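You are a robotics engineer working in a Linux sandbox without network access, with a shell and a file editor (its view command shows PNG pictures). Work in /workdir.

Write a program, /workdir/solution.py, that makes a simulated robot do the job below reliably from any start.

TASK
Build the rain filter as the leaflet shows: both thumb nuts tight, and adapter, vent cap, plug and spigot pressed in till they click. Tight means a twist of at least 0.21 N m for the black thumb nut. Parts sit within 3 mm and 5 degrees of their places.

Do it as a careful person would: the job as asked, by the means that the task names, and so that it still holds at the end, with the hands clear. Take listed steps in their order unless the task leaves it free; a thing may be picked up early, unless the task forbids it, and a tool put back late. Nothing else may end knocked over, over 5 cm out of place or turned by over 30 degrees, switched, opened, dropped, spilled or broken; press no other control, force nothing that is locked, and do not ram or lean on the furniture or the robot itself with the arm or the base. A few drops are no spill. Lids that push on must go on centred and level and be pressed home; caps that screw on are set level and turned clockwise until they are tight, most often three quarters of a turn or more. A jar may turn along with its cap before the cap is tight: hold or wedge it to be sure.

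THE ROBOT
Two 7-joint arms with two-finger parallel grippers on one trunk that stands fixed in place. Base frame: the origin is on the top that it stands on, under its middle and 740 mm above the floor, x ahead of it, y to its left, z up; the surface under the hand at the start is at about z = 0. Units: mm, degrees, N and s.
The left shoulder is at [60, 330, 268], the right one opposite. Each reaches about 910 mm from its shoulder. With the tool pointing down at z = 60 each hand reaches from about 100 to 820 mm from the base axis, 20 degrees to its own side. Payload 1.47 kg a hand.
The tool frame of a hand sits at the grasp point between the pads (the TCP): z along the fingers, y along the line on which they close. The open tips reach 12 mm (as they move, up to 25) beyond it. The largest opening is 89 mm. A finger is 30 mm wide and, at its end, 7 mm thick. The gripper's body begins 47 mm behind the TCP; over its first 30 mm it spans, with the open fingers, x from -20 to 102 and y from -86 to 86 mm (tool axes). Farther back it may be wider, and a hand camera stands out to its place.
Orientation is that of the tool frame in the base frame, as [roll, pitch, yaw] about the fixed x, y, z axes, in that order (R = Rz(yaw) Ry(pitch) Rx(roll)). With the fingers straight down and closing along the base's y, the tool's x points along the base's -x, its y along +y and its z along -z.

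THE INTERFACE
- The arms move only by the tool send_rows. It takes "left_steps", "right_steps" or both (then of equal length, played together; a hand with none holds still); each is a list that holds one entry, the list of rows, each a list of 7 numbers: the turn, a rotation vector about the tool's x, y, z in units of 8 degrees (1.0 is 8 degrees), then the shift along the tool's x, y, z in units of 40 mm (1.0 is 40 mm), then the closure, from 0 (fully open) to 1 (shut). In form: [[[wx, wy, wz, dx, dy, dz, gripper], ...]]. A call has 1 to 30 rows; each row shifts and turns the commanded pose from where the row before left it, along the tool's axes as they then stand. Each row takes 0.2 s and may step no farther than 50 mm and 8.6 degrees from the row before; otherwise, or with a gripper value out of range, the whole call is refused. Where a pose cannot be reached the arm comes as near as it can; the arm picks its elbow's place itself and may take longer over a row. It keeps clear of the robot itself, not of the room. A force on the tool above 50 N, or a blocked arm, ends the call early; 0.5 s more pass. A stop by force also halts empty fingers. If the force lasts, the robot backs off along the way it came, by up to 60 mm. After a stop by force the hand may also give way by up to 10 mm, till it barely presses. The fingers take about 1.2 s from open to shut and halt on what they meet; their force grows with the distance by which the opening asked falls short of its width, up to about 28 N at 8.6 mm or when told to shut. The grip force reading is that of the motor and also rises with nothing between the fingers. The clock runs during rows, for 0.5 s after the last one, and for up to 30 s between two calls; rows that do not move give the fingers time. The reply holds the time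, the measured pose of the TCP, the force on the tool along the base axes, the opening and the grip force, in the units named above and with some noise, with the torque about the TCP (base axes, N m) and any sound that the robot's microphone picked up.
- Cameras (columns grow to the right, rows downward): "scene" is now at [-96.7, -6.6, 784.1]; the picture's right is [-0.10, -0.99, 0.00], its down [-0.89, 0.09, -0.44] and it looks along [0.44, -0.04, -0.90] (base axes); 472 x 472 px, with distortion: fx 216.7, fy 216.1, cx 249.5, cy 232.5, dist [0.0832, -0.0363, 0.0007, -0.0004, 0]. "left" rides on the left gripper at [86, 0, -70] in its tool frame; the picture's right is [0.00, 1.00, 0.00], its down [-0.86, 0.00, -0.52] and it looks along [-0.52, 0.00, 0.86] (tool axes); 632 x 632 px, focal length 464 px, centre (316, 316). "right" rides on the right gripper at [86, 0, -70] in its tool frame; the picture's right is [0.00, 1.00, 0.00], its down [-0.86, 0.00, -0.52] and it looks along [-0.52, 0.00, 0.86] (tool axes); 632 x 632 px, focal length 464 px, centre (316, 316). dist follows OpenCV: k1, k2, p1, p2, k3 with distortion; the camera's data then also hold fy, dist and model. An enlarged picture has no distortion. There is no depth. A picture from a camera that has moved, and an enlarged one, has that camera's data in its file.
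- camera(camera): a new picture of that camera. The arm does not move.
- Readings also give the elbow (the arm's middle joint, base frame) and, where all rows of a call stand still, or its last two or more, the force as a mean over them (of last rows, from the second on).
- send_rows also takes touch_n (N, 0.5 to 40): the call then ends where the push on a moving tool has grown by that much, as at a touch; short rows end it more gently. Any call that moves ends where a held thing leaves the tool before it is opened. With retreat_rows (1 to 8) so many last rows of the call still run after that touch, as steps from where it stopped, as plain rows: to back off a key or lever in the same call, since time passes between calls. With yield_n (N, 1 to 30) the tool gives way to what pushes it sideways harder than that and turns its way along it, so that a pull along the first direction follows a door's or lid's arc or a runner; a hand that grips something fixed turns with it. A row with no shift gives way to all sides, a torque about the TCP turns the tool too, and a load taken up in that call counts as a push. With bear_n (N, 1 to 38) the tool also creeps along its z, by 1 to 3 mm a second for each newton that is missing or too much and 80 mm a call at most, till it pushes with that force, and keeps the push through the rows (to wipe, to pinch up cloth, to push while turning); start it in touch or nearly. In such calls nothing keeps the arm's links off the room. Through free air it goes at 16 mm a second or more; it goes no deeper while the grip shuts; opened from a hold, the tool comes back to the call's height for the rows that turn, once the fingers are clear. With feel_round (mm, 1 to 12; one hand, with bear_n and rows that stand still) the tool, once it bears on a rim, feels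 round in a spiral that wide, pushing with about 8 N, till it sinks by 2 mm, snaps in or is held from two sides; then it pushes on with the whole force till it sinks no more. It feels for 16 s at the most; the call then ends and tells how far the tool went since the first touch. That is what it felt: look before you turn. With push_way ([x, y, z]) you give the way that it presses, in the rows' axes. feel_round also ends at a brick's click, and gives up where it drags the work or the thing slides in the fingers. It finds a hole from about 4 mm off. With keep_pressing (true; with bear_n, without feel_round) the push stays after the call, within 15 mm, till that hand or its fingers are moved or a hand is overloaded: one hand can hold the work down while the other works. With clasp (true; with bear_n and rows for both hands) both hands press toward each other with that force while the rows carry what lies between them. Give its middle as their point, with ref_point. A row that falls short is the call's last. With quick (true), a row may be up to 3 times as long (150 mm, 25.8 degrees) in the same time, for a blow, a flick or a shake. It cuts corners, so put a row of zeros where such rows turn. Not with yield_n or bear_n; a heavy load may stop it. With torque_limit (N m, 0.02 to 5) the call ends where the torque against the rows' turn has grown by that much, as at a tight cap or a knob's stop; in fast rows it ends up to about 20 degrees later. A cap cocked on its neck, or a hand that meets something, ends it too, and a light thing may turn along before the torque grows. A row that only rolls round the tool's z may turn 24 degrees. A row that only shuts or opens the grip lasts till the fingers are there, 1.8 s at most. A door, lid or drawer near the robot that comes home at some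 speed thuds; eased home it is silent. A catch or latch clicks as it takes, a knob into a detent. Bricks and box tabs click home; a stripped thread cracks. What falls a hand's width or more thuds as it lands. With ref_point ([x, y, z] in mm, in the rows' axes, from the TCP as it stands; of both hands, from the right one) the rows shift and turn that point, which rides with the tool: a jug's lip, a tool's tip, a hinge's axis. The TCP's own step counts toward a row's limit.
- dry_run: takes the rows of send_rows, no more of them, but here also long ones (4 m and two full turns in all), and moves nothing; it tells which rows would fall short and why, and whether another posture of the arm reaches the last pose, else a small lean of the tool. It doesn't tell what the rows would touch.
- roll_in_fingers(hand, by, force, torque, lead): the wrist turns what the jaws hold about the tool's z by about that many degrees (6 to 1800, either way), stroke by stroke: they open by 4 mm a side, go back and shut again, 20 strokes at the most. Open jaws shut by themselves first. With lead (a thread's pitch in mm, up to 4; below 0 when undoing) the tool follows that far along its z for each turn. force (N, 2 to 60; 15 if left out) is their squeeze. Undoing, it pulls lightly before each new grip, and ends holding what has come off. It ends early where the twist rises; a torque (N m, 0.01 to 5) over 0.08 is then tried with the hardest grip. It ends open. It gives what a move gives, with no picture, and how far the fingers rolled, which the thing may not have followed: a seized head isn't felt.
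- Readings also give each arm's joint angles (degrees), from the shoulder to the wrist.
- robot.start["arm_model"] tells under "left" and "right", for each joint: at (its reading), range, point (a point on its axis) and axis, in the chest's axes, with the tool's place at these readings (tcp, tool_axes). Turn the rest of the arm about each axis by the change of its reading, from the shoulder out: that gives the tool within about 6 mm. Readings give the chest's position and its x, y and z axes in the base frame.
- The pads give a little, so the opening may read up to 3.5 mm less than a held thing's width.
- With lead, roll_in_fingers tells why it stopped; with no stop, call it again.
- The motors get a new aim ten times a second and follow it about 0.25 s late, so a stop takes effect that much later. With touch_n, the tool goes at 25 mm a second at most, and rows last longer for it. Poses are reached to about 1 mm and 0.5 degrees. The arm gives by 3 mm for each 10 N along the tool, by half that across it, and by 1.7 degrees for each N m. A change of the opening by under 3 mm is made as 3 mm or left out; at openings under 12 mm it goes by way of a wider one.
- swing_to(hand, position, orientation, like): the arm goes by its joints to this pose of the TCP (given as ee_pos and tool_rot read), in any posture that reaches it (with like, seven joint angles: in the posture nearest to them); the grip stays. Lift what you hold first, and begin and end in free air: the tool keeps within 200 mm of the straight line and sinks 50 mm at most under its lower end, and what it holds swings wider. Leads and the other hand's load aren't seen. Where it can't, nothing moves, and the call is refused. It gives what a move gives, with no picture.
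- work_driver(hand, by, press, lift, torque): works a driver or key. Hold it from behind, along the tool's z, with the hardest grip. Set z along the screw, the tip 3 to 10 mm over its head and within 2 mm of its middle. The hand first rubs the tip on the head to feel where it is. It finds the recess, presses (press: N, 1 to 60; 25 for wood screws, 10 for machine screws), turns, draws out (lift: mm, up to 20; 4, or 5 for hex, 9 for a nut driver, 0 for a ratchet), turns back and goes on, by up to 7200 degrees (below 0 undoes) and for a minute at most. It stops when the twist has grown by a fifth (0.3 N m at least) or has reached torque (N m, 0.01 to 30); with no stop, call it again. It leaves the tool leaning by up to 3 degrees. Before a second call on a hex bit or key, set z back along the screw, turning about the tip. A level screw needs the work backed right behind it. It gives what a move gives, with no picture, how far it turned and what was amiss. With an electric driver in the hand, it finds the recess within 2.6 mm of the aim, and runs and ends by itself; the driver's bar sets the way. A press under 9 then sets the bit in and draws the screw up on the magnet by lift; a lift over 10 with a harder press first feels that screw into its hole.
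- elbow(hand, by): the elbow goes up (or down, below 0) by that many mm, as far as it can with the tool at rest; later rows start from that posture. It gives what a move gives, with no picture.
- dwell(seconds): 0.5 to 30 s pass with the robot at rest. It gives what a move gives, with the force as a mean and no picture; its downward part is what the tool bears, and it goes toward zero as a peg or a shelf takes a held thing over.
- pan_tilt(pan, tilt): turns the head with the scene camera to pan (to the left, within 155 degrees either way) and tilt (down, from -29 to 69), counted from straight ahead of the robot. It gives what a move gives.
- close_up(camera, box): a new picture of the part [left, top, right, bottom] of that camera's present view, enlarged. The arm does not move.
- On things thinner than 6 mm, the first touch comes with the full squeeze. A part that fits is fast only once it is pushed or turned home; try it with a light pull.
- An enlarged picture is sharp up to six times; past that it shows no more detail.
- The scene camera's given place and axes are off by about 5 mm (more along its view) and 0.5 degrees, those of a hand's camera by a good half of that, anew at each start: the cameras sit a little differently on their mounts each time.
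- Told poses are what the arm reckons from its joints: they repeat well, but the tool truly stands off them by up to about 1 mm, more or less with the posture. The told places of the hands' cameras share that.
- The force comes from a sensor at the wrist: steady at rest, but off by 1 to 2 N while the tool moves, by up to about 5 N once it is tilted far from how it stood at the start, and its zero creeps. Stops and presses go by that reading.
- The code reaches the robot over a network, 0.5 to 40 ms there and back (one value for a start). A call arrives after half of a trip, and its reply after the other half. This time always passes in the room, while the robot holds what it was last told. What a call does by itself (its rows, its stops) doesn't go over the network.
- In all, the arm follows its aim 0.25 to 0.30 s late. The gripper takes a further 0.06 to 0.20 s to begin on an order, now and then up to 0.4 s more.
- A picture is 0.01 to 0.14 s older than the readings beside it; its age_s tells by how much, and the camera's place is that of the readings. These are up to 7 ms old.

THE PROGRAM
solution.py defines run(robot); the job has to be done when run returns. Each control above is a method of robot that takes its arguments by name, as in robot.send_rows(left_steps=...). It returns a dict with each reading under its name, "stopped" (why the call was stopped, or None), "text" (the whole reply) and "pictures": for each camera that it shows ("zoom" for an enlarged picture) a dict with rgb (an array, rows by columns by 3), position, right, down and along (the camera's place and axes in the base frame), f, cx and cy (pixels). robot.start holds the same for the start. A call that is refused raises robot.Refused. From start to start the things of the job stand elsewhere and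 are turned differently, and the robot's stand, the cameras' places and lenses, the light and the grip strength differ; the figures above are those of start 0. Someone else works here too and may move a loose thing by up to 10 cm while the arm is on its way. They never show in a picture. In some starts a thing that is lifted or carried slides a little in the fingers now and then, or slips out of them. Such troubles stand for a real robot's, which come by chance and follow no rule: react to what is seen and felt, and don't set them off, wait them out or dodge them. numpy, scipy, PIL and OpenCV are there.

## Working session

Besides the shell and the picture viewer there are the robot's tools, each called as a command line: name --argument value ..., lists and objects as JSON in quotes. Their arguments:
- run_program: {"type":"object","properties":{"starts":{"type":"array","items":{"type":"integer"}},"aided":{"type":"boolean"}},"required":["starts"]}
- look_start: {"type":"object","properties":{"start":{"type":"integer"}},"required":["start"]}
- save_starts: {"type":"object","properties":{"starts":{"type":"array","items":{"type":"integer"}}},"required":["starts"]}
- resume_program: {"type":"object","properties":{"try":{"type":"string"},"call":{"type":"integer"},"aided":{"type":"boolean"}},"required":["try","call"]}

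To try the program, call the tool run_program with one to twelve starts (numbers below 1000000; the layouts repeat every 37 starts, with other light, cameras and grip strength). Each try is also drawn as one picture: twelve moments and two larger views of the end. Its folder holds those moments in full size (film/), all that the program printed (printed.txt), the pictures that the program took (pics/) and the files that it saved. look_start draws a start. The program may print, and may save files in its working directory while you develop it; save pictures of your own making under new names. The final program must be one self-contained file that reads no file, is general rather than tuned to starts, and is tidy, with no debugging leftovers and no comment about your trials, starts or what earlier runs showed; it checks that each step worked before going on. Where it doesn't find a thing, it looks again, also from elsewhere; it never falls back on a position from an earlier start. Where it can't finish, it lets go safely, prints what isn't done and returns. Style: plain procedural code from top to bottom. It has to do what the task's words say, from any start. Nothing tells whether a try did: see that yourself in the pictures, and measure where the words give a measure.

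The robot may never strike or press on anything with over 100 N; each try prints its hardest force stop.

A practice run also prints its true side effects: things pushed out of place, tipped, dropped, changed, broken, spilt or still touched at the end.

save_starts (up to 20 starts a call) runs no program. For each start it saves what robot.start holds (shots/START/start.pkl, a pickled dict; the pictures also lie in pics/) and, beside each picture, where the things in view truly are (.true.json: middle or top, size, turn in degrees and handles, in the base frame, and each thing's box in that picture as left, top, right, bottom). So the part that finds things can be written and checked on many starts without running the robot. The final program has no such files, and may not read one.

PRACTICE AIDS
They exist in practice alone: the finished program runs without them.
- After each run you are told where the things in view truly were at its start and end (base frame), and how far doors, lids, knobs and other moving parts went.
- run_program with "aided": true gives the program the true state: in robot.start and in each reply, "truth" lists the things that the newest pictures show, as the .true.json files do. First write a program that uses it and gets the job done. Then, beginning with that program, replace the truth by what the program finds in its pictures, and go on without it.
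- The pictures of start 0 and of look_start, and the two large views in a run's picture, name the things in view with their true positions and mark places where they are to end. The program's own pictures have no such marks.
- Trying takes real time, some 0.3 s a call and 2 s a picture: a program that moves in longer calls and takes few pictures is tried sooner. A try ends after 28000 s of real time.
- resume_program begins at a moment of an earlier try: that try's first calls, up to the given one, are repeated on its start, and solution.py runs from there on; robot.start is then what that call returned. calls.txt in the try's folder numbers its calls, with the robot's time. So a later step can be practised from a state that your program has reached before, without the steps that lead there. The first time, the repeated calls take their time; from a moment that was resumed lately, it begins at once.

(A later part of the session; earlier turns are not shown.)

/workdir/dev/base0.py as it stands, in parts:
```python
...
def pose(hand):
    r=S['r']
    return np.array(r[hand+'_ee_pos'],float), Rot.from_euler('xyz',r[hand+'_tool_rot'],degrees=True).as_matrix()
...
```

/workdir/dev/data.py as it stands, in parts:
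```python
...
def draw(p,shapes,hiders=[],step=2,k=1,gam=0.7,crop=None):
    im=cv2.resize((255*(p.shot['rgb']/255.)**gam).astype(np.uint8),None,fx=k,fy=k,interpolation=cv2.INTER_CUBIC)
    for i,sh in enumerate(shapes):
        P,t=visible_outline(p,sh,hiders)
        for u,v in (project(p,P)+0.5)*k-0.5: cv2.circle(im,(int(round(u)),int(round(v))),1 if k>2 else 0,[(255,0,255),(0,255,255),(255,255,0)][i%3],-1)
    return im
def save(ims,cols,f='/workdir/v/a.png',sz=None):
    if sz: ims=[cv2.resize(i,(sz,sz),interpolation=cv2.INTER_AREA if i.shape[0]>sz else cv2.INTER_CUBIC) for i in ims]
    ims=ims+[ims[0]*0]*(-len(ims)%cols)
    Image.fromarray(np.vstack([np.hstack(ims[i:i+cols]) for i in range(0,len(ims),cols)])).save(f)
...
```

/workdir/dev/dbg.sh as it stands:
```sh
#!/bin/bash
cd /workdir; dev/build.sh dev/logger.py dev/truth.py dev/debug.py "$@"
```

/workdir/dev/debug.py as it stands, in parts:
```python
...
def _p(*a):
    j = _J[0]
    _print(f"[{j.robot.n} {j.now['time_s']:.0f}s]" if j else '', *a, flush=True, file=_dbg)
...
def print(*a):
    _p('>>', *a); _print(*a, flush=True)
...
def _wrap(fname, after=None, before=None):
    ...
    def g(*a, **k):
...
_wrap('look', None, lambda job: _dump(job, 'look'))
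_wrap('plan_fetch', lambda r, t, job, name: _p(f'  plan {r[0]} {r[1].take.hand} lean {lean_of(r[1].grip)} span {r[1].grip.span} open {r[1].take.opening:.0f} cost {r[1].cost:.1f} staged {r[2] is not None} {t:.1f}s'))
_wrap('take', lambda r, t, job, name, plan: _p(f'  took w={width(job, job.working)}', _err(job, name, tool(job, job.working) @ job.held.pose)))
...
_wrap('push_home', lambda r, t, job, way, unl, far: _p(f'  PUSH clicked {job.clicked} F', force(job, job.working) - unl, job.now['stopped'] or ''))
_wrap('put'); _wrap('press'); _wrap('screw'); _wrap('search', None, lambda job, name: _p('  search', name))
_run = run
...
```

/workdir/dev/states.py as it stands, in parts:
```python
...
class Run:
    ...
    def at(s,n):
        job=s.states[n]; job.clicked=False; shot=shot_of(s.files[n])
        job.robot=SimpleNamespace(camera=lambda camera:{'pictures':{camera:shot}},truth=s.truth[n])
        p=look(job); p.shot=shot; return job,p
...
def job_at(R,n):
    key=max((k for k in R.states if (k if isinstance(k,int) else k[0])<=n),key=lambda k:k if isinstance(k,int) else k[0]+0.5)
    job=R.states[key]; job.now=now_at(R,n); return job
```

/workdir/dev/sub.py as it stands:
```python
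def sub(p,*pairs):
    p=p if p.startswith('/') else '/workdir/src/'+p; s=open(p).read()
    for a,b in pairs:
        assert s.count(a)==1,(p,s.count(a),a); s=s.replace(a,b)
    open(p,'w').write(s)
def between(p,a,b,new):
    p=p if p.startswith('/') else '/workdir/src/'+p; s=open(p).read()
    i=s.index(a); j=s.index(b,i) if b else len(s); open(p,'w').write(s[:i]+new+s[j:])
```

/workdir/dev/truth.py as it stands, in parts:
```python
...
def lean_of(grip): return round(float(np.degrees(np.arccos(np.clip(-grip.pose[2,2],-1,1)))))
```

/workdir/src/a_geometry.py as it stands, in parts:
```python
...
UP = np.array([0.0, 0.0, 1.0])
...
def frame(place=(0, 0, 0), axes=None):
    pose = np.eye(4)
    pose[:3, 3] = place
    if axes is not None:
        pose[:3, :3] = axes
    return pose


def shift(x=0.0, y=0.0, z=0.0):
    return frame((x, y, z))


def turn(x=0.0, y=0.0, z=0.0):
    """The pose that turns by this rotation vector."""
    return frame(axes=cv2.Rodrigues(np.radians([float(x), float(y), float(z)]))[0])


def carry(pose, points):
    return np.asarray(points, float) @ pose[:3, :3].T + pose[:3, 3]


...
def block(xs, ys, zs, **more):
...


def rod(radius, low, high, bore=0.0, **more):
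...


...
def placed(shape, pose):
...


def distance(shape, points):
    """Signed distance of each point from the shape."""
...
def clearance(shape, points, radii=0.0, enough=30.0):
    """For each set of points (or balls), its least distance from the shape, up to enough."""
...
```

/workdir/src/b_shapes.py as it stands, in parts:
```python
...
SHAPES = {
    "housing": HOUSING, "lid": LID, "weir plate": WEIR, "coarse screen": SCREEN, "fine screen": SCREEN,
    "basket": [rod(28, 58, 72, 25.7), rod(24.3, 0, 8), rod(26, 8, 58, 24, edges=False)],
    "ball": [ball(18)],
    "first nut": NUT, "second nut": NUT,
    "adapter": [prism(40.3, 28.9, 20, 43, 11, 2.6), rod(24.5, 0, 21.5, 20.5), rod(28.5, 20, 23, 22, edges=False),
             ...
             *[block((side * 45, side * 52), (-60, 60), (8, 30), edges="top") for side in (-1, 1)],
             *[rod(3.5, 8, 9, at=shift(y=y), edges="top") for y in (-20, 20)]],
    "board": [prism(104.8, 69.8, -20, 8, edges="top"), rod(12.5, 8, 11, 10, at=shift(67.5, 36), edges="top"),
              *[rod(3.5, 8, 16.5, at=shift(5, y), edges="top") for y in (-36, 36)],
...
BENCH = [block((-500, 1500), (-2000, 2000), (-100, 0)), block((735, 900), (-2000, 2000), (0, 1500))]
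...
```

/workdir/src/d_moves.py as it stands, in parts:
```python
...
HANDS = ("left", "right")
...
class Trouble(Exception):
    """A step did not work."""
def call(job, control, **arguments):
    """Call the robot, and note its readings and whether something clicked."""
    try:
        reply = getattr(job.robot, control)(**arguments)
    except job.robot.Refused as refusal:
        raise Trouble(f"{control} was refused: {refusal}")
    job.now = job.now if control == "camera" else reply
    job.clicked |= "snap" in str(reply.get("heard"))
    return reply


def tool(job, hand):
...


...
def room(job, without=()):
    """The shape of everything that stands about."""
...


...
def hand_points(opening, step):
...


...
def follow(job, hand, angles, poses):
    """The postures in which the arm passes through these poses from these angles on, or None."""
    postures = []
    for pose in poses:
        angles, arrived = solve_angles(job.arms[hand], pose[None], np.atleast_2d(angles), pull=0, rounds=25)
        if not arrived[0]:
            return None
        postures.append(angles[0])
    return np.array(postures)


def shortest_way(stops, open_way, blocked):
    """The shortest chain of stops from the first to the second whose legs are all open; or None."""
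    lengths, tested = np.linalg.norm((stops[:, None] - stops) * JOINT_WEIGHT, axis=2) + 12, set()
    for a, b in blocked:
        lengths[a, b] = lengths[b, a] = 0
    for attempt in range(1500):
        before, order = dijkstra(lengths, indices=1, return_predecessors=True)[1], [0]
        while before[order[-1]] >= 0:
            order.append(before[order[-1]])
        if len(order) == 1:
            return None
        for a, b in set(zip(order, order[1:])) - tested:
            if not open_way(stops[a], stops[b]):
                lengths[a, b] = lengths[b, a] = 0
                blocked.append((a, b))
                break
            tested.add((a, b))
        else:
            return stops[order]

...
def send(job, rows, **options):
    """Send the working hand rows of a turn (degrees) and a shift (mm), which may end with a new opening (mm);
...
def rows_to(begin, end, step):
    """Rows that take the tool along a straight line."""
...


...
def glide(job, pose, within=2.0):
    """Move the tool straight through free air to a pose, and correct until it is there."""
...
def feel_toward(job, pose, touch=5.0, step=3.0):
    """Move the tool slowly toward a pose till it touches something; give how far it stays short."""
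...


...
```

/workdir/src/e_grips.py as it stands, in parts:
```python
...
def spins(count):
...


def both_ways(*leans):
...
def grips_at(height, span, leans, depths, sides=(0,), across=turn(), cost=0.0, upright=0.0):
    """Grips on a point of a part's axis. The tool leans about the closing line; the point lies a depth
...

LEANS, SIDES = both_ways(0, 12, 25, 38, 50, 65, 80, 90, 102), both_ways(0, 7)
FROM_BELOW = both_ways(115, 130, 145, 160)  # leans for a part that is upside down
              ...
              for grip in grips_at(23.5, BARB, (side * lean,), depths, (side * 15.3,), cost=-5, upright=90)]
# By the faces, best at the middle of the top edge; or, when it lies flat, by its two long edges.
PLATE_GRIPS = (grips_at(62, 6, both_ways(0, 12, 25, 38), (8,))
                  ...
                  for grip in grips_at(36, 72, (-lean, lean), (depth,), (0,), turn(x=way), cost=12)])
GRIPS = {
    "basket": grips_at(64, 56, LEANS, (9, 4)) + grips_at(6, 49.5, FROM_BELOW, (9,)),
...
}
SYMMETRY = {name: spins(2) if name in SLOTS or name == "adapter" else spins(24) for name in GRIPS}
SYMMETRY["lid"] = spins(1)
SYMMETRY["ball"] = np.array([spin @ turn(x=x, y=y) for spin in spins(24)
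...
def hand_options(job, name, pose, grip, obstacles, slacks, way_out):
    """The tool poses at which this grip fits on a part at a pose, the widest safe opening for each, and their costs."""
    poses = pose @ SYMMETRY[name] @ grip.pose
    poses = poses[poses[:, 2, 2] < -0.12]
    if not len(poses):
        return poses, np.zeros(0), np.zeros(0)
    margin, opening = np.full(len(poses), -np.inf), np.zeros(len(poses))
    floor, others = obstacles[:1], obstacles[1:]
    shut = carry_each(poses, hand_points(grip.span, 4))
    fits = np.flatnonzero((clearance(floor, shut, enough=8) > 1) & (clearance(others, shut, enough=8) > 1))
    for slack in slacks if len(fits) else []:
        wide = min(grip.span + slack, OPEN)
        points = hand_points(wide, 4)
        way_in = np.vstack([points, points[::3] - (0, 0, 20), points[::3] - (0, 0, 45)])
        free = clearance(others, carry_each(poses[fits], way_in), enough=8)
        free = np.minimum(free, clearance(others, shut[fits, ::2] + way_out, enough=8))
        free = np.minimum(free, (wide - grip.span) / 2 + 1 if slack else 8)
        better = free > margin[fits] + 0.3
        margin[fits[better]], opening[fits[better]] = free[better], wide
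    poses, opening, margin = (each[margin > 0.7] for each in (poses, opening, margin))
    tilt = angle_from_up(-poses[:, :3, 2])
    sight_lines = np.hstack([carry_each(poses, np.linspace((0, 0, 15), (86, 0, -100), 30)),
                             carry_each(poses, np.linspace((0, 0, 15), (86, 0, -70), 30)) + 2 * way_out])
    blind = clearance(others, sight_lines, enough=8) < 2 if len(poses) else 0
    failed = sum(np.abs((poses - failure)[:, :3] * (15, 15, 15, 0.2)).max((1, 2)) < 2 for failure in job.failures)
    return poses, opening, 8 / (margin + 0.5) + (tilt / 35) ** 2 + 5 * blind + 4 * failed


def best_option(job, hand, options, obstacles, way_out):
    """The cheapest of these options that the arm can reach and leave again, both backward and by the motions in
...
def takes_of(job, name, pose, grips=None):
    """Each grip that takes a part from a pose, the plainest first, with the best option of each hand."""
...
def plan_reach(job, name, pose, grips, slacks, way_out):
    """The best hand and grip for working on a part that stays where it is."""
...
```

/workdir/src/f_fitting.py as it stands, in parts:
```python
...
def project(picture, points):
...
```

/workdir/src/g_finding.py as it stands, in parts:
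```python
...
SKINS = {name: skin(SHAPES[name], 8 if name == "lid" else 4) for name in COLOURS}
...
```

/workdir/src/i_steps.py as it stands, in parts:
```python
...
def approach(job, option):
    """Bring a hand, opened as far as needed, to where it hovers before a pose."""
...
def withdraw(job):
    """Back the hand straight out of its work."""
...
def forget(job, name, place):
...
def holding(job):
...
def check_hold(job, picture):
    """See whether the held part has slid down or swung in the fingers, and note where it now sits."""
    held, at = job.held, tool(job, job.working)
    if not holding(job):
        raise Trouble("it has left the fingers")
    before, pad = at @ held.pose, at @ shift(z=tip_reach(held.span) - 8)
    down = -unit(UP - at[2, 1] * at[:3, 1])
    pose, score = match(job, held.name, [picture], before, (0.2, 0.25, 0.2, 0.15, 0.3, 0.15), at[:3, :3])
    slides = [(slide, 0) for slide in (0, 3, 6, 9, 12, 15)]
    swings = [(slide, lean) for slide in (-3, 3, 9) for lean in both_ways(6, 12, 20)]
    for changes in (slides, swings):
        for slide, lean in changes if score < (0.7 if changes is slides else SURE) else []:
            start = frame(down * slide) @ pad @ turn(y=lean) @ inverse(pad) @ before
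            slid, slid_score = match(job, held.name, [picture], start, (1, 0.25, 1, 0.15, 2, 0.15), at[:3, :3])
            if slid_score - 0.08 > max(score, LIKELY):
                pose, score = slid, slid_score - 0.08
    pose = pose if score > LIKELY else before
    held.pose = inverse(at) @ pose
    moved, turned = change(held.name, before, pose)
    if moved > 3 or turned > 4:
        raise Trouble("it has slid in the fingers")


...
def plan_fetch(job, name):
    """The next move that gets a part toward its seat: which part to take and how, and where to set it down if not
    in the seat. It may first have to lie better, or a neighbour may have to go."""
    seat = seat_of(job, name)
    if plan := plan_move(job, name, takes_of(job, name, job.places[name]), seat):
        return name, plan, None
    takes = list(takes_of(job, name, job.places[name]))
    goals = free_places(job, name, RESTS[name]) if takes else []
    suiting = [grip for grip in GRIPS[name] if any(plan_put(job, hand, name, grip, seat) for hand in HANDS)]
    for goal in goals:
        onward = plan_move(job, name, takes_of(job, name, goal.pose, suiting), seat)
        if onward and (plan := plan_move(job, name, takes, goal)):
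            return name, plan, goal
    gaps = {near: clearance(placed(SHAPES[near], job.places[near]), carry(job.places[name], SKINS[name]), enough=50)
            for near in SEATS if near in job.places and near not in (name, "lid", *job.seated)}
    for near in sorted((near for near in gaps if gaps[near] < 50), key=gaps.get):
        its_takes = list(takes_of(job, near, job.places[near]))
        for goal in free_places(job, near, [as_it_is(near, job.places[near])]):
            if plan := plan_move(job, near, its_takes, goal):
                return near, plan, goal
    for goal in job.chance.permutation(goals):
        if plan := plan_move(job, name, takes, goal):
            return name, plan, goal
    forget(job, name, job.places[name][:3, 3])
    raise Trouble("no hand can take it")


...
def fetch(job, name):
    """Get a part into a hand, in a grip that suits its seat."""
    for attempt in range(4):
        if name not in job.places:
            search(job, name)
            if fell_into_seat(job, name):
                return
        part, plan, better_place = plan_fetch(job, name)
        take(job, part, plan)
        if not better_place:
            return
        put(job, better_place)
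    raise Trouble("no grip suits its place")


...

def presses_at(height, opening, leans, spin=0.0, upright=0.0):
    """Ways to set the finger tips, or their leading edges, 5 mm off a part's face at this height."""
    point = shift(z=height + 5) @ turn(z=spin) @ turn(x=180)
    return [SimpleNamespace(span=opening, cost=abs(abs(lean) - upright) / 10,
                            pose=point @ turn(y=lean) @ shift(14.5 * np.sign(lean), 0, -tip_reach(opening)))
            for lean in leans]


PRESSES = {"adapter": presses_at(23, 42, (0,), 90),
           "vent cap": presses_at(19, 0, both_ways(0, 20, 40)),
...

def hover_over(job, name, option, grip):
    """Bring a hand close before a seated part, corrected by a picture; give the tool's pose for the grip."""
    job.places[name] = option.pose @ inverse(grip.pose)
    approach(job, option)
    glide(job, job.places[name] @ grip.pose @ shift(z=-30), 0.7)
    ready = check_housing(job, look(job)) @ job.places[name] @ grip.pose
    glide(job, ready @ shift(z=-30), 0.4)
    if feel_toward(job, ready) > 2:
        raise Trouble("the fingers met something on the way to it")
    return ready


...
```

View /workdir/v/a.png

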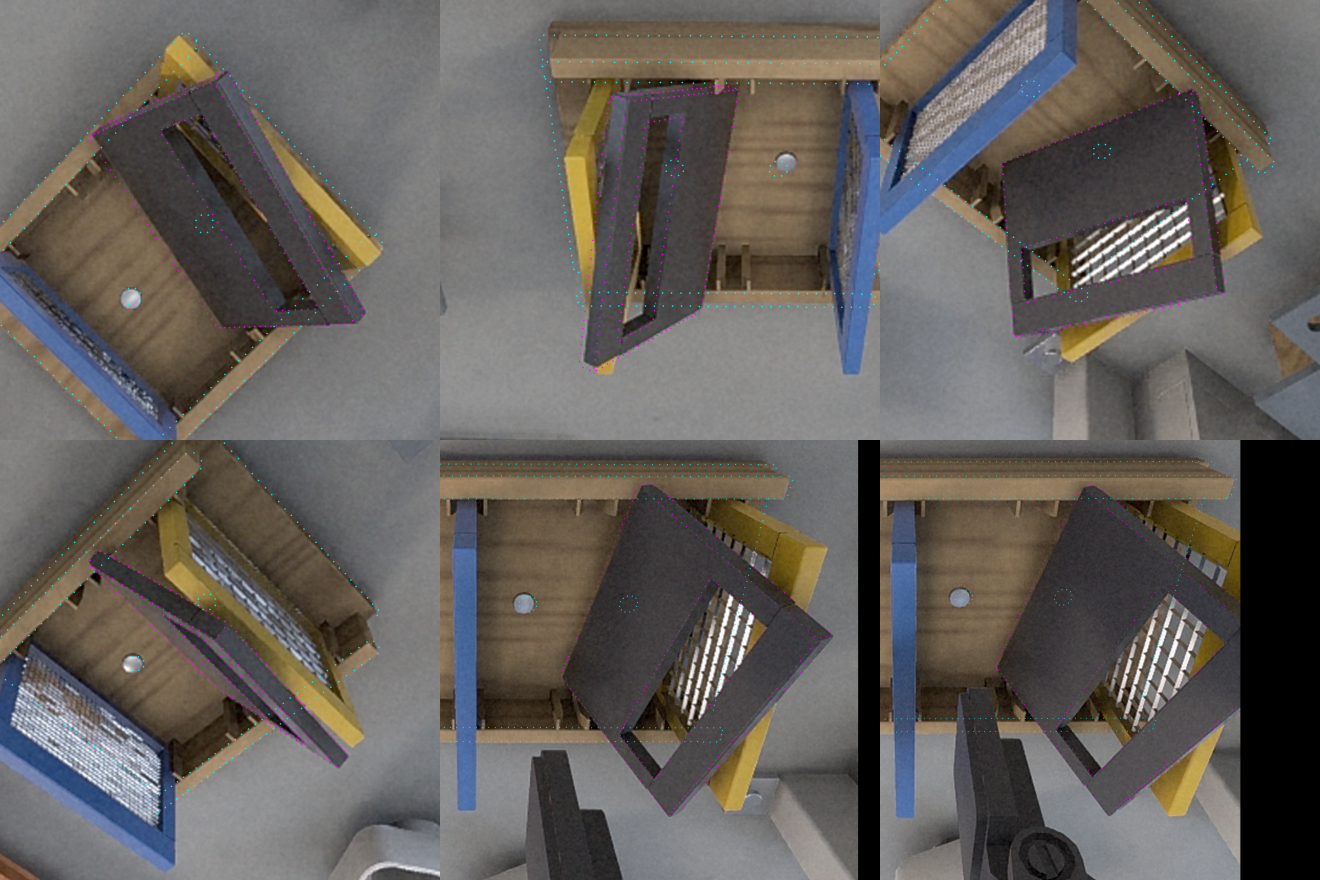

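```bash
cd /workdir; cat > /tmp/e.py <<'EOF'
exec(open('dev/sub.py').read())
between('e_grips.py','# By the faces, best','GRIPS = {','''# By the faces, best at the middle of the top edge, else anywhere round the rim; or, when it lies flat, by its long edges.
RIM_POINTS = [turn(y=way) @ shift(along * wide, 0, out) for along in (-1, -0.6, 0, 0.6, 1)
              for way, wide, out in ((0, 42, 26), (180, 42, 26), (90, 34, 34), (-90, 34, 34))]
PLATE_GRIPS = (grips_at(62, 6, both_ways(0, 12, 25, 38), (8,))
               + [grip for point in RIM_POINTS for grip in grips_at(36, 6, both_ways(0, 45), (8, 0), (0,), point, cost=6)]
               + [grip for lean, depth in ((12, -1.6), (25, -5.3)) for way in (-90, 90)
                  for grip in grips_at(36, 72, (-lean, lean), (depth,), (0,), turn(x=way), cost=12)])
''')
sub('b_shapes.py',('''             *[rod(3.5, 8, 9, at=shift(y=y), edges="top") for y in (-20, 20)]],
''','''             *[block((side * 39, side * 45), (y - 1, y + 1), (8, 30), edges=False)
               for side in (-1, 1) for y in (-47, -37, -5, 5, 37, 47)],
             *[rod(3.5, 8, 9, at=shift(y=y), edges="top") for y in (-20, 20)]],
'''))
EOF
python3 /tmp/e.py; cat > dev/t65.py <<'EOF'
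exec(open('/workdir/dev/states.py').read())
cases=[('031_start93',174,'weir plate'),('029_start72',526,'coarse screen'),('029_start69',1016,'fine screen')]
for run,n,name in cases:
    R=Run(run); job=job_at(R,n); job.failures=[]; job.held=None
    if name=='weir plate':
        j,p=R.at(163); im=draw(p,[[s|dict(edges='top') for s in placed(SHAPES['rack'],job.places['rack'])]],k=3); u,v=project(p,job.places['rack'][:3,3]).astype(int); save([im[3*v-350:3*v+350,3*u-350:3*u+350]],1)
    t=time.time(); T=list(takes_of(job,name,job.places[name])); print(run,len(T),time.time()-t,[(g.span,lean_of(g),g.pose[:3,3].round().tolist(),k.hand,round(k.cost+g.cost)) for g,k in T[:6]])
    t=time.time()
    try: m,p,s=plan_fetch(job,name); print('  ',m,p.grip.span,p.grip.pose[:3,3],p.cost,s and s.pose[:3,2:].T,time.time()-t)
    except Trouble as e: print('  ',e,time.time()-t)
EOF
OMP_NUM_THREADS=1 python3 dev/t65.py
```

```text
031_start93 0 0.5347797870635986 []
   fine screen 6 [ 0.   0.  78.5] 2.963805700598134 [[ -0.   -0.    1. ]
 [119.5  59.9   0. ]] 5.877103567123413
029_start72 14 0.7300152778625488 [(72, 90, [4.0, 19.0, 36.0], 'left', 15), (72, 90, [4.0, 19.0, 36.0], 'right', 14), (72, 90, [-4.0, 19.0, 36.0], 'left', 15), (72, 90, [-4.0, 19.0, 36.0], 'right', 17), (72, 90, [4.0, -19.0, 36.0], 'left', 15), (72, 90, [4.0, -19.0, 36.0], 'right', 17)]
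   coarse screen 72 [ 4. 19. 36.] 15.724069508699664 [[  0.   -1.    0. ]
 [119.5 155.8   3. ]] 14.246334075927734
029_start69 4 0.80112624168396 [(6, 90, [58.0, 0.0, 56.0], 'left', 10), (6, 90, [58.0, 0.0, 56.0], 'right', 10), (6, 90, [-58.0, 0.0, 56.0], 'left', 10), (6, 90, [-58.0, 0.0, 56.0], 'right', 16)]
   fine screen 6 [58.5  0.  56.4] 12.045358279376673 [[  0.3   1.    0. ]
 [108.5  26.8  44. ]] 3.804781436920166
```

View /workdir/v/a.png

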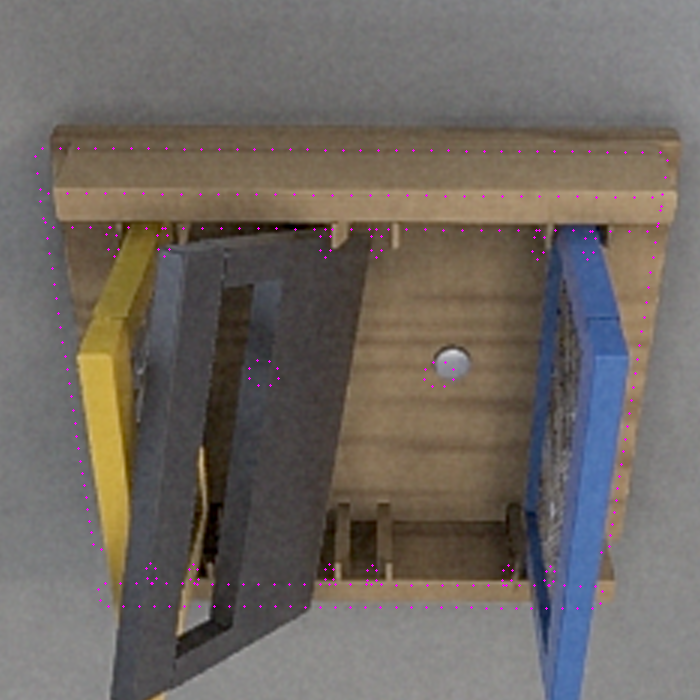

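```bash
cd /workdir; cat > dev/t66.py <<'EOF'
exec(open('/workdir/dev/states.py').read())
R=Run('031_start93'); job=job_at(R,174); job.failures=[]; job.held=None; name='weir plate'; P=job.places[name]
print(carry(P,[(44,0,72),(-44,0,72),(44,0,0),(-44,0,0)]), job.places['coarse screen'][:3,3])
known=room(job,without=[name,'verge']); out=[]
for way,wide,o in ((0,42,26),(90,34,34),(-90,34,34)):
  for along in (-1.2,-1,-0.6,-0.3,0,0.3,0.6,1,1.2):
    for lean in both_ways(0,20,45,65):
      for depth in (8,0,-4):
        g=grips_at(36,6,(lean,),(depth,),(0,),turn(y=way)@shift(along*wide,0,o))[0]
        T=P@g.pose
        if T[2,2]>-0.12: continue
        c=clearance(known,carry(T,hand_points(13,3)),enough=8)
        if c>0.7:
            opt=hand_options(job,name,P,g,known,(22.,13.,7.),40*UP)
            b=[best_option(job,h,opt,room(job,without=[name]),[shift(z=35),shift(z=70)]) for h in HANDS]
            print(way,along,lean,depth,round(c,1),len(opt[0]),[x and round(x.cost) for x in b])
EOF
OMP_NUM_THREADS=1 python3 dev/t66.py
```

```text
[[307.6 366.9  67. ]
 [390.4 352.3  92.9]
 [332.  399.6   7.6]
 [414.8 385.   33.6]] [364.9 356.8   7.9]
0 -1.2 0 0 1.0 1 [None, 7]
0 -1.2 0 -4 3.5 2 [3, 3]
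0 -1.2 20 0 4.8 2 [3, 3]
0 -1.2 20 -4 8.0 2 [3, 3]
0 -1.2 45 0 1.6 1 [4, None]
0 -1.2 45 -4 4.6 1 [4, None]
0 -1.2 65 -4 1.8 1 [None, None]
0 -1 0 -4 1.4 0 [None, None]
0 -1 20 0 2.2 1 [3, 3]
0 -1 20 -4 5.9 1 [3, 3]
0 -1 45 -4 0.9 0 [None, None]
0 -0.6 20 -4 1.1 0 [None, None]
0 1.2 -20 0 3.4 1 [2, 2]
0 1.2 -20 -4 4.4 2 [2, 2]
0 1.2 0 8 0.7 1 [None, None]
0 1.2 0 0 1.4 1 [None, 6]
0 1.2 0 -4 2.8 2 [2, 3]
-90 1 -65 0 5.4 1 [3, 3]
-90 1 -65 -4 8.0 1 [3, 3]
-90 1 -45 0 1.4 0 [None, None]
-90 1 -45 -4 4.0 1 [4, 5]
-90 1.2 -65 8 3.9 1 [3, 3]
-90 1.2 -65 0 8.0 1 [3, 3]
-90 1.2 -65 -4 8.0 1 [3, 3]
-90 1.2 -45 8 0.9 0 [None, None]
-90 1.2 -45 0 6.6 1 [4, 5]
-90 1.2 -45 -4 8.0 1 [4, 5]
-90 1.2 -20 0 2.0 1 [None, None]
-90 1.2 -20 -4 4.1 1 [None, None]
```

```bash
cd /workdir; cat > /tmp/e.py <<'EOF'
exec(open('dev/sub.py').read())
between('e_grips.py','# By the faces, best','GRIPS = {','''# By the faces, best at the middle of the top edge, else round the rim; or, when it lies flat, by its long edges.
RIM_POINTS = [shift(39 * x, 0, 31 * z) @ turn(y=np.degrees(np.arctan2(x, z)))
              for x in (-1, 0, 1) for z in (-1, 0, 1) if x or z]
PLATE_GRIPS = (grips_at(62, 6, both_ways(0, 12, 25, 38), (8,))
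               + [grip for point in RIM_POINTS
                  for grip in grips_at(36, 6, both_ways(0, 25, 50), (11, 5), both_ways(0, 9), point, cost=6)]
               + [grip for lean, depth in ((12, -1.6), (25, -5.3)) for way in (-90, 90)
                  for grip in grips_at(36, 72, (-lean, lean), (depth,), SIDES, turn(x=way), cost=12)])
''')
EOF
python3 /tmp/e.py; OMP_NUM_THREADS=1 python3 dev/t65.py;  cat dev/t39.py
```

```text
031_start93 0 0.9420831203460693 []
   fine screen 6 [ 0.   0.  78.5] 2.963805700598134 [[ -0.   -0.    1. ]
 [119.5  59.9   0. ]] 11.241192102432251
029_start72 28 1.6305811405181885 [(72, 90, [4.0, 19.0, 36.0], 'left', 15), (72, 90, [4.0, 19.0, 36.0], 'right', 14), (72, 90, [-4.0, 19.0, 36.0], 'left', 15), (72, 90, [-4.0, 19.0, 36.0], 'right', 17), (72, 90, [4.0, -19.0, 36.0], 'left', 15), (72, 90, [4.0, -19.0, 36.0], 'right', 17)]
   coarse screen 72 [ 4. 19. 36.] 15.724069508699664 [[  0.   -1.    0. ]
 [119.5 155.8   3. ]] 24.660574197769165
029_start69 39 2.5422470569610596 [(6, 65, [-51.0, 0.0, 42.0], 'left', 12), (6, 70, [-52.0, 0.0, 72.0], 'left', 13), (6, 65, [51.0, 0.0, 42.0], 'left', 12), (6, 65, [51.0, 0.0, 42.0], 'right', 12), (6, 70, [52.0, 0.0, 72.0], 'left', 13), (6, 70, [52.0, 0.0, 72.0], 'right', 13)]
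   fine screen 6 [60.5  0.  35.9] 17.364804449483227 [[  0.3   1.    0. ]
 [108.5  26.8  44. ]] 10.942559480667114
# can each part be brought to its seat from each way of resting?
exec(open('/workdir/dev/why.py').read())
names=(sys.argv[3:] or ['weir plate','basket','first nut','adapter','vent cap','plug','spigot','lid'])[int(sys.argv[1])::int(sys.argv[2])]
for n in names:
    for way,rests in zip(REST_WAYS[n],RESTS[n]):
        out=[]
        for rest in rests[::max(len(rests)//2,1)][:2]:
            job=setup(0,n); job.seated=[m for m in list(SEATS)[:list(SEATS).index(n)]]; job.last_seen={}
            for m in list(SEATS)[list(SEATS).index(n)+1:]:
                if m!='lid': job.places.pop(m,None)
            job.places[n]=shift(200,170) @ turn(z=20)@rest; t=time.time()
            try: m,p,s=plan_fetch(job,n); out.append(f'{p.take.hand[0]}{p.grip.lean}/s{p.grip.span}/{p.cost:.0f}{"->"+str(np.round(s.pose[2,:3],1)) if s else ""} {time.time()-t:.0f}s')
            except Trouble: out.append(f'NONE {time.time()-t:.0f}s')
        print(n,np.round(way[0][2,:3],1),out,flush=True)
```

```bash
cd /workdir; sed -i 's/(11, 5), both_ways(0, 9), point/(11, 4), both_ways(0, 12), point/' src/e_grips.py; sed -i 's/^for run,n,name in cases:/for run,n,name in cases[:1]:/' dev/t65.py; OMP_NUM_THREADS=1 python3 dev/t65.py
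```

```text
031_start93 14 1.46917724609375 [(6, 20, [-46.0, 0.0, 86.0], 'left', 11), (6, 20, [-46.0, 0.0, 86.0], 'right', 12), (6, 20, [46.0, 0.0, 86.0], 'left', 11), (6, 20, [46.0, 0.0, 86.0], 'right', 11), (6, 20, [-57.0, 0.0, 82.0], 'left', 15), (6, 20, [-57.0, 0.0, 82.0], 'right', 16)]
   weir plate 6 [46.   0.  86.3] 12.307540402998272 [[  0.    0.    1. ]
 [119.5  59.8   0. ]] 5.6805524826049805
```

```bash
cd /workdir; show(){ grep -v "!!" runs/031_start$1/debug.txt | grep -m1 -B$3 -A$4 "$2" | cut -c1-170; echo; }; show 90 "ball: the fingers" 5 8; show 99 "does not go in" 14 8;  show 74 "did not close" 5 12; show 75 "plug: this grip" 6 14; show 95 "lid: the hand" 3 16; show 107 "second nut: the hand" 3 8
```

```text
[91 143s] == MOUNT ball
[91 143s]   plan ball left lean 0 span 36 open 58 cost 5.3 staged False 0.8s
[95 148s]   find ball n=1 0.90 0.0s at [476.  375.6  18.8] err [-0.  -0.4  0.8] tilt 18/0
[98 150s]   find ball n=2 0.82 0.1s at [475.9 375.7  18.7] err [-0.1 -0.3  0.7] tilt 18/0
[103 156s]   feel short 12.7 F [1.2 0.5 1.4] 
[103 156s] >> ball: the fingers met something on the way to it
[104 157s]   plan ball left lean 0 span 36 open 58 cost 5.5 staged False 0.8s
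[107 160s]   find ball n=1 0.95 0.0s at [476.4 376.   18.7] err [ 0.4 -0.   0.7] tilt 13/0
[109 161s]   find ball n=2 0.93 0.1s at [476.2 376.   18.7] err [0.2 0.  0.7] tilt 13/0
[114 168s]   feel short -0.6 F [0.8 0.3 0.6] 
[117 171s]   took w=36.1 at [476.2 375.6  88.8] err [0.2 0.6 0.8] tilt 13/1
[120 173s]   hold 0.48/0.74 at [259.9 355.2 125.3] err [-0.1 -1.8 -0.7] tilt 16/26
[120 173s]   housing 0.87 [259.8 439.5   0. ] 0.12
[123 176s]   hold 0.69/0.69 at [260.4 357.7  72.7] err [ 0.4 -2.3 -0.3] tilt 16/25

[131 210s]   housing 0.78 [ 260.5 -360.6   -0. ] -0.04
[131 210s]   seat [0.53] at [ 260.5 -442.6   38. ] err [ 1.5 -0.6 -0. ] tilt 8/11
[131 210s] == MOUNT weir plate
[131 210s]   plan weir plate right lean 12 span 6 open 28 cost 4.8 staged False 0.6s
[136 217s]   find weir plate n=1 0.66 0.1s at [365.2 -99.7  43.9] err [ 0.2  0.3 -0.1] tilt 0/0
[138 218s]   find weir plate n=2 0.65 0.3s at [365.1 -99.8  43.9] err [ 0.1  0.2 -0.1] tilt 0/0
[139 221s]   feel short -0.7 F [ 0.2  0.1 -0.2] 
[142 224s]   took w=6.0 at [364.8 -99.9 114. ] err [-0.2  0.1 -0. ] tilt 0/0
[145 227s]   hold 0.53/0.53 at [ 260.8 -340.4  155.7] err [-0.2 -0.4 -0.3] tilt 0/1
[145 227s]   housing 0.79 [ 260.4 -360.5   -0. ] -0.03
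[148 230s]   hold 0.52/0.53 at [ 260.3 -340.4  137.8] err [-0.7 -0.4 -0.2] tilt 0/0
[148 230s]   housing 0.77 [ 260.2 -360.5   -0. ] -0.04
[158 242s]   feel short -0.4 F [-0.3  2.8  0.4] 
[159 246s]   feel short 19.4 F [ 0.4  1.4 -0.3] 
[159 246s] >> weir plate: it does not go in
[164 251s]   hold 0.53/0.53 at [ 260.3 -340.   156.2] err [-0.7 -0.  -0.8] tilt 0/0
[164 251s]   housing 0.79 [ 260.2 -360.4   -0. ] -0.04
[167 253s]   hold 0.54/0.55 at [ 260.3 -340.8  138.5] err [-0.7  0.2 -0.5] tilt 0/0
[167 253s]   housing 0.78 [ 260.1 -360.4   -0. ] -0.04
[170 258s]   feel short -0.9 F [ 0.2  0.3 -0.1] 
[171 263s]   feel short 4.0 F [-0.4  0.   0.6] 
[174 266s]   housing 0.77 [ 260.1 -360.4   -0. ] -0.05
[174 266s]   seat [0.46] at [ 260.1 -340.4   56. ] err [-0.9 -0.4 -0. ] tilt 0/0

[253 361s] == MOUNT first nut
[253 361s]   plan first nut right lean 0 span 29.4 open 51 cost 2.8 staged False 0.3s
[264 382s]   find first nut n=1 0.73 0.1s at [ 509.9 -347.5    8. ] err [-0.1  0.5  0. ] tilt 0/0
[266 384s]   find first nut n=2 0.38 9.3s at [ 509.9 -347.5    8. ] err [61.9  8.5  0. ] tilt 0/0
[267 395s]   feel short 0.5 F [-0.1 -0.3  0.2] 
[269 398s] >> first nut: the fingers did not close on it
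[270 400s]   plan first nut right lean 0 span 29.4 open 51 cost 2.1 staged False 0.3s
[273 402s]   find first nut n=1 0.54 0.9s at [ 448.2 -356.4    8. ] err [ 0.2 -0.4 -0. ] tilt 0/0
[273 402s] >> first nut: it lies otherwise than it seemed to
[273 402s]   plan first nut right lean 0 span 29.4 open 51 cost 2.0 staged False 0.3s
[276 405s]   find first nut n=1 0.72 0.1s at [ 447.8 -356.4    8. ] err [-0.2 -0.4 -0. ] tilt 0/0
[278 406s]   find first nut n=2 0.67 0.3s at [ 447.7 -356.3    8. ] err [-0.3 -0.3  0. ] tilt 0/0
[283 413s]   feel short -1.2 F [-0.1 -0.5  0.3] 
[286 416s]   took w=29.6 at [ 448.3 -356.7   78.3] err [-0.7  0.3  0.3] tilt 0/0
[289 419s]   hold 0.46/0.46 at [260.5  78.6 150.8] err [-0.5 -0.4 -0.2] tilt 0/0
[289 419s]   housing 0.55 [260.2 -59.9   0. ] -0.11
[291 421s]   hold 0.45/0.45 at [260.4  78.  129.4] err [ 0.4 -0.   0.4] tilt 0/0
[291 421s]   housing 0.63 [260.2 -59.9   0. ] -0.09

[571 842s]   feel short 2.7 F [ 0.9 -0.6  1.3] 
[573 844s]   plan plug left lean 90 span 26 open 48 cost 5.0 staged False 1.0s
[578 851s]   find plug n=1 0.82 0.1s at [462.5  96.2  12.8] err [ 0.5  0.2 -0.2] tilt 90/90
[580 852s]   find plug n=2 0.76 0.2s at [462.3  96.4  12.9] err [ 0.3  0.4 -0.1] tilt 90/90
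[584 857s]   feel short -0.3 F [ 1.  -0.3  1.2] 
[587 861s]   took w=25.6 at [461.1  96.   83. ] err [ 0.1 -0.  -0. ] tilt 89/90
[587 861s] >> plug: this grip does not suit its place
[589 862s]   hold 0.49/0.51 at [461.8  95.2  50.6] err [-0.2  0.2  0.6] tilt 89/90
[592 864s]   hold 0.49/0.50 at [461.4  95.3  28.2] err [0.4 0.3 0.2] tilt 89/90
[598 871s]   feel short 4.0 F [ 0.5 -0.4  1.6] 
[600 874s]   plan plug left lean 90 span 26 open 48 cost 5.5 staged False 2.2s
[603 878s]   find plug n=1 0.85 0.1s at [462.2  95.7  12.9] err [ 0.2  0.7 -0.1] tilt 90/90
[606 880s]   find plug n=2 0.79 0.2s at [462.2  95.6  12.8] err [ 0.2  0.6 -0.2] tilt 90/90
[611 887s]   feel short 0.3 F [ 0.7 -0.4  1.4] 
[614 890s]   took w=25.9 at [461.9  96.7  82.9] err [-0.1  0.7 -0.1] tilt 89/90
[617 896s]   hold 0.52/0.53 at [177.2  12.1  42.1] err [1.2 0.1 0.1] tilt 90/90
[617 896s]   housing 0.51 [261.4 -60.5   0. ] -0.23
[618 896s]   hold 0.52/0.53 at [177.2  12.1  42.1] err [1.2 0.1 0.1] tilt 90/90
[618 896s]   housing 0.54 [261.3 -60.4   0. ] -0.22
[620 900s]   feel short 3.5 F [-0.8 -0.3  1.4] 
[623 903s]   PUSH clicked True F [-15.8   0.4   1.4] 

[244 330s]   find lid n=1 0.75 0.3s at [ 389.8 -110.    63.3] err [-0.2  0.  -0.7] tilt 0/0
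[246 332s]   find lid n=2 0.77 0.8s at [ 389.8 -110.    63.3] err [-0.2  0.  -0.7] tilt 0/0
[251 339s]   feel short -0.1 F [ 0.3 -0.1  0. ] 
[254 342s] >> lid: the hand was stopped: stopped in row 5 (left hand): the held thing left the tool; the commanded pose is now the measured one
[255 343s]   search lid
[268 358s]   find lid n=4 0.67 17.0s at [ 387.4 -108.2   63.7] err [-0.6  0.8 -0.3] tilt 0/0
[268 358s]   plan lid right lean 0 span 12 open 34 cost 3.4 staged False 0.3s
[278 395s]   find lid n=1 0.77 0.3s at [ 387.5 -109.1   63.5] err [-0.5 -0.1 -0.5] tilt 0/0
[281 397s]   find lid n=2 0.78 0.7s at [ 387.6 -109.1   63.5] err [-0.4 -0.1 -0.5] tilt 0/0
[286 404s]   feel short 0.5 F [0.  0.3 0.3] 
[289 407s]   took w=11.9 at [ 386.8 -108.8  133.4] err [-0.2 -0.8  0.4] tilt 0/0
[291 408s] >> lid: it has slid in the fingers
[293 410s]   hold 0.62/0.62 at [ 259.8 -110.4  153.3] err [-0.2 -0.4 -0.7] tilt 0/0
[293 410s]   housing 0.43 [ 259.9 -110.4   -0. ] -0.06
[295 412s]   hold 0.61/0.61 at [ 259.6 -111.1  135.8] err [-0.4 -0.1 -0.2] tilt 0/0
[295 412s]   housing 0.54 [ 260.  -110.6   -0. ] -0.06
[300 420s]   feel short 3.4 F [0.1 0.6 0.2] 
[303 423s]   housing 0.68 [ 260.  -110.7   -0. ] -0.08
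[303 423s]   seat [0.68] at [ 260.  -110.8  108.3] err [-0.   0.2 -0.7] tilt 0/0
[303 423s] == MOUNT first nut

[338 531s]   find second nut n=1 0.65 0.1s at [ 479.6 -661.8    8. ] err [-0.4  0.2 -0. ] tilt 0/0
[340 532s]   find second nut n=2 0.63 0.4s at [ 479.8 -661.7    8. ] err [-0.2  0.3 -0. ] tilt 0/0
[341 535s]   feel short -0.0 F [-0.5 -0.3  0.8] 
[344 538s] >> second nut: the hand was stopped: stopped in row 5 (right hand): the held thing left the tool; the commanded pose is now the measured one
[345 539s]   search second nut
[357 554s]   find second nut n=4 0.52 6.6s at [ 443.8 -641.6    7.9] err [-0.2  0.4 -0.1] tilt 180/180
[357 554s]   plan second nut right lean 115 span 29.4 open 36 cost 21.0 staged True 25.0s
[363 591s]   find second nut n=1 0.60 0.2s at [ 444.  -641.5    8. ] err [ 0.   0.5 -0. ] tilt 180/180
[365 592s]   find second nut n=2 0.60 0.4s at [ 444.2 -641.4    8. ] err [ 0.2  0.6 -0. ] tilt 180/180
[370 599s]   feel short -0.2 F [-0.4  0.2 -0.8] 
[373 602s]   took w=30.0 at [ 444.1 -641.3   77.9] err [-0.9  0.7 -0.1] tilt 180/180
[378 609s]   hold 0.35/0.38 at [261.1 -20.2  52.4] err [ 0.1 -0.2  0.4] tilt 90/91
```

```bash
cd /workdir; cat > /tmp/e.py <<'EOF'
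exec(open('dev/sub.py').read())
sub('d_moves.py',
('''    """Call the robot, and note its readings and whether something clicked."""''','''    """Call the robot, and note its readings and whether something has clicked in and not popped out again."""'''),
('''    job.clicked |= "snap" in str(reply.get("heard"))
''','''    heard = str(reply.get("heard"))
    job.clicked = (job.clicked or "snap" in heard) and "pop" not in heard
'''))
sub('e_grips.py',
('''    poses, opening, margin = (each[margin > 0.7] for each in (poses, opening, margin))
''','''    failed = np.zeros(len(poses))
    for failure in job.failures:
        failed += np.abs((poses - failure)[:, :3] * (15, 15, 15, 0.2)).max((1, 2)) < 2
    keep = (margin > 0.7) & (failed < 3)
    poses, opening, margin, failed = poses[keep], opening[keep], margin[keep], failed[keep]
'''),
('''    failed = sum(np.abs((poses - failure)[:, :3] * (15, 15, 15, 0.2)).max((1, 2)) < 2 for failure in job.failures)
''',''))
sub('i_steps.py',
('''    if not holding(job):
        raise Trouble("it has left the fingers")
    if not (job.clicked and pushed or arrived and not (pushed and held.name == "spigot")):
''','''    if holding(job) and not (job.clicked and pushed or arrived and not (pushed and held.name == "spigot")):
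'''),
('''    forget(job, name, job.places[name][:3, 3])
    raise Trouble("no hand can take it")
''','''    return None


DRAGS = [grip for spin in range(0, 360, 45) for grip in presses_at(0, 0, (0, 25), spin)]


def drag(job, name):
    """Draw a part a little way toward more room, with the shut fingers on top of it."""
    points, things = carry(job.places[name], SKINS[name]), room(job, without=[name])[len(BENCH):]
    ways = spins(12)[:, :3, 0] * 40
    crowding = [np.exp(-distance(things, [points + way / 2, points + way]) / 10).mean() for way in ways]
    way = job.chance.choice(ways[np.argsort(crowding)[:3]])
    top = points[points[:, 2] > points[:, 2].max() - 3].mean(0)
    try:
        option, grip = plan_reach(job, name, frame(top), DRAGS, (0.0,), way)
        approach(job, option)
        glide(job, option.pose)
        feel_toward(job, shift(z=-15) @ option.pose)
        at = tool(job, job.working)
        send(job, rows_to(at, frame(way) @ at, 4.0), bear_n=6, yield_n=12, push_way=(-at[2, :3]).tolist())
        withdraw(job)
    finally:
        forget(job, name, top + way / 2)
'''),
('''    in the seat. It may first have to lie better, or a neighbour may have to go."""''','''    in the seat; or None. It may first have to lie better, or a neighbour may have to go."""'''),
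('''        part, plan, better_place = plan_fetch(job, name)
''','''        if not (move := plan_fetch(job, name)):
            drag(job, name)
            continue
        part, plan, better_place = move
'''),
)
s=open('src/i_steps.py').read()
i=s.index('def presses_at'); j=s.index('def hover_over'); blk=s[i:j]
s=s[:i]+s[j:]
k=s.index('DRAGS = ['); l=s.index('def drag('); d=s[k:l]; s=s[:k]+s[l:]
open('src/i_steps.py','w').write(s)
sub('e_grips.py',('''LEANS, SIDES = ''',blk[:blk.index('PRESSES = {')]+'LEANS, SIDES = '),
('''SYMMETRY = {name''',blk[blk.index('PRESSES = {'):].rstrip()+'\n'+d.rstrip()+'\nSYMMETRY = {name'))
sub('/workdir/dev/debug.py',("staged {r[2] is not None} {t:.1f}s'))","staged {r[2] is not None} {t:.1f}s') if r else _p(f'  no plan {t:.1f}s'))"),("_wrap('put');","_wrap('drag', None, lambda job, name: _p('  drag', name)); _wrap('put');"))
EOF
python3 /tmp/e.py; sed -n 15,75p src/e_grips.py; OMP_NUM_THREADS=1 python3 dev/mkresume.py 029_start72 688 - "fine screen"; tail -12 dev/_resume.py | cut -c1-150
```

```text
    behind the finger tips and a little to one side of their middle."""
    point = shift(z=height) @ across @ turn(x=180)
    return [SimpleNamespace(span=span, pose=point @ turn(y=lean) @ shift(side, 0, depth - tip_reach(span)),
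                            cost=cost + abs(abs(lean) - upright) / 12 + rank * 0.8 + abs(side) / 3)
            for lean in leans for rank, depth in enumerate(depths) for side in sides]


def end_grips(low, high):
    """Grips on the two ends of a part that lies on its side."""
    return grips_at((low + high) / 2, high - low, (0,), (6, 3), SIDES, turn(x=90), cost=8)


def presses_at(height, opening, leans, spin=0.0, upright=0.0):
    """Ways to set the finger tips, or their leading edges, 5 mm off a part's face at this height."""
    point = shift(z=height + 5) @ turn(z=spin) @ turn(x=180)
    return [SimpleNamespace(span=opening, cost=abs(abs(lean) - upright) / 10,
                            pose=point @ turn(y=lean) @ shift(14.5 * np.sign(lean), 0, -tip_reach(opening)))
            for lean in leans]


LEANS, SIDES = both_ways(0, 12, 25, 38, 50, 65, 80, 90, 102), both_ways(0, 7)
FROM_BELOW = both_ways(115, 130, 145, 160)  # leans for a part that is upside down
STOPPER_GRIPS = grips_at(20, 26, both_ways(45, 60, 70, 80, 90, 100, 115), (8, 5, 2), upright=80)
# On the barb, with the fingers' edges just behind the spigot's shoulder, so that they can push it.
BARB = 14.0
BARB_GRIPS = [grip for lean, depths in ((90, (8, 5)), (80, (3,)), (70, (1,)), (60, (-3,))) for side in (-1, 1)
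              for grip in grips_at(23.5, BARB, (side * lean,), depths, (side * 15.3,), cost=-5, upright=90)]
# By the faces, best at the middle of the top edge, else round the rim; or, when it lies flat, by its long edges.
RIM_POINTS = [shift(39 * x, 0, 31 * z) @ turn(y=np.degrees(np.arctan2(x, z)))
              for x in (-1, 0, 1) for z in (-1, 0, 1) if x or z]
PLATE_GRIPS = (grips_at(62, 6, both_ways(0, 12, 25, 38), (8,))
               + [grip for point in RIM_POINTS
                  for grip in grips_at(36, 6, both_ways(0, 25, 50), (11, 4), both_ways(0, 12), point, cost=6)]
               + [grip for lean, depth in ((12, -1.6), (25, -5.3)) for way in (-90, 90)
                  for grip in grips_at(36, 72, (-lean, lean), (depth,), SIDES, turn(x=way), cost=12)])
GRIPS = {
    "basket": grips_at(64, 56, LEANS, (9, 4)) + grips_at(6, 49.5, FROM_BELOW, (9,)),
    "ball": grips_at(0, 36, (0,), (4,), SIDES),
    **dict.fromkeys(SLOTS, PLATE_GRIPS),
    "lid": [grip for way in (-90, 90) for grip in grips_at(16, 12, both_ways(0, 12, 25), (9, 4), across=turn(z=way))],
    **dict.fromkeys(NUTS, grips_at(10, NUT_WIDTH, LEANS, (6, 3, 0), SIDES)
                    + grips_at(6, NUT_WIDTH, FROM_BELOW, (3,), SIDES) + end_grips(0, 16)),
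    "adapter": (grips_at(33, 57.8, LEANS, (11, 5)) + grips_at(33, 80.6, LEANS, (11,), across=turn(z=90), cost=3)
                + [grip for way in (0, 90) for grip in grips_at(4, 49, FROM_BELOW, (3,), SIDES, turn(z=way))]),
    "vent cap": (grips_at(9, 24, LEANS, (5, 2, -1), SIDES) + grips_at(5, 24, FROM_BELOW, (2,), (-4, 4))
                 + end_grips(0, 19)),
    "plug": STOPPER_GRIPS + grips_at(6, 26, FROM_BELOW, (3,), (-4, 4)) + end_grips(-13, 22),
    "spigot": BARB_GRIPS + STOPPER_GRIPS + end_grips(-13, 41),
}
PRESSES = {"adapter": presses_at(23, 42, (0,), 90),
           "vent cap": presses_at(19, 0, both_ways(0, 20, 40)),
           "plug": presses_at(22, 0, both_ways(40, 55, 70, 82), upright=70),
           "spigot": presses_at(22, 16, both_ways(55, 70, 82), upright=70)}
DRAGS = [grip for spin in range(0, 360, 45) for grip in presses_at(0, 0, (0, 25), spin)]
SYMMETRY = {name: spins(2) if name in SLOTS or name == "adapter" else spins(24) for name in GRIPS}
SYMMETRY["lid"] = spins(1)
SYMMETRY["ball"] = np.array([spin @ turn(x=x, y=y) for spin in spins(24)
                             for x, y in [(0, y) for y in both_ways(0, 8, 16, 30)] + [(x, 0) for x in both_ways(10)]])
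HOVER, LIFT = 60.0, 70.0


2049 solution.py
resume 029_start72 at call 688
    try:
        for name in list(SEATS)[list(SEATS).index('fine screen'):]: mount(job, name)
    except Trouble as t: print('giving up', t)
    let_go(job)
def _run(robot):
    job = new_job_like(robot, _pickle.loads(_zlib.decompress(_b64.b64decode('eJztfHdcVEfXP13Fhg1Fo2JvgPQmcIcmKB0UUVBYloVdpay7SxFRF1EiuvZVo9HEFjT2BBPFw
    _J[0] = job; robot.n = 688
    _go(job)
def new_job_like(robot, d):
    job = SimpleNamespace(**d); job.robot = robot; job.chance = np.random.default_rng(0)
    if 'left_ee_pos' in robot.start: job.now = robot.start
    return job
```

```bash
cd /workdir; cat > dev/only.py <<'EOF'

_mount0, _call0, _n0 = mount, call, []
class _Spent(Exception): pass
def call(job, control, **a):
    _n0.append(1)
    if len(_n0) > 300: raise _Spent()
    return _call0(job, control, **a)
def mount(job, name):
    _mount0(job, name); _p('RESULT ok', len(_n0)); raise Trouble('stop here')
EOF
OMP_NUM_THREADS=1 python3 dev/mkresume.py 029_start72 700 dev/only.py "fine screen"
```

```text
2058 solution.py
resume 029_start72 at call 700
```

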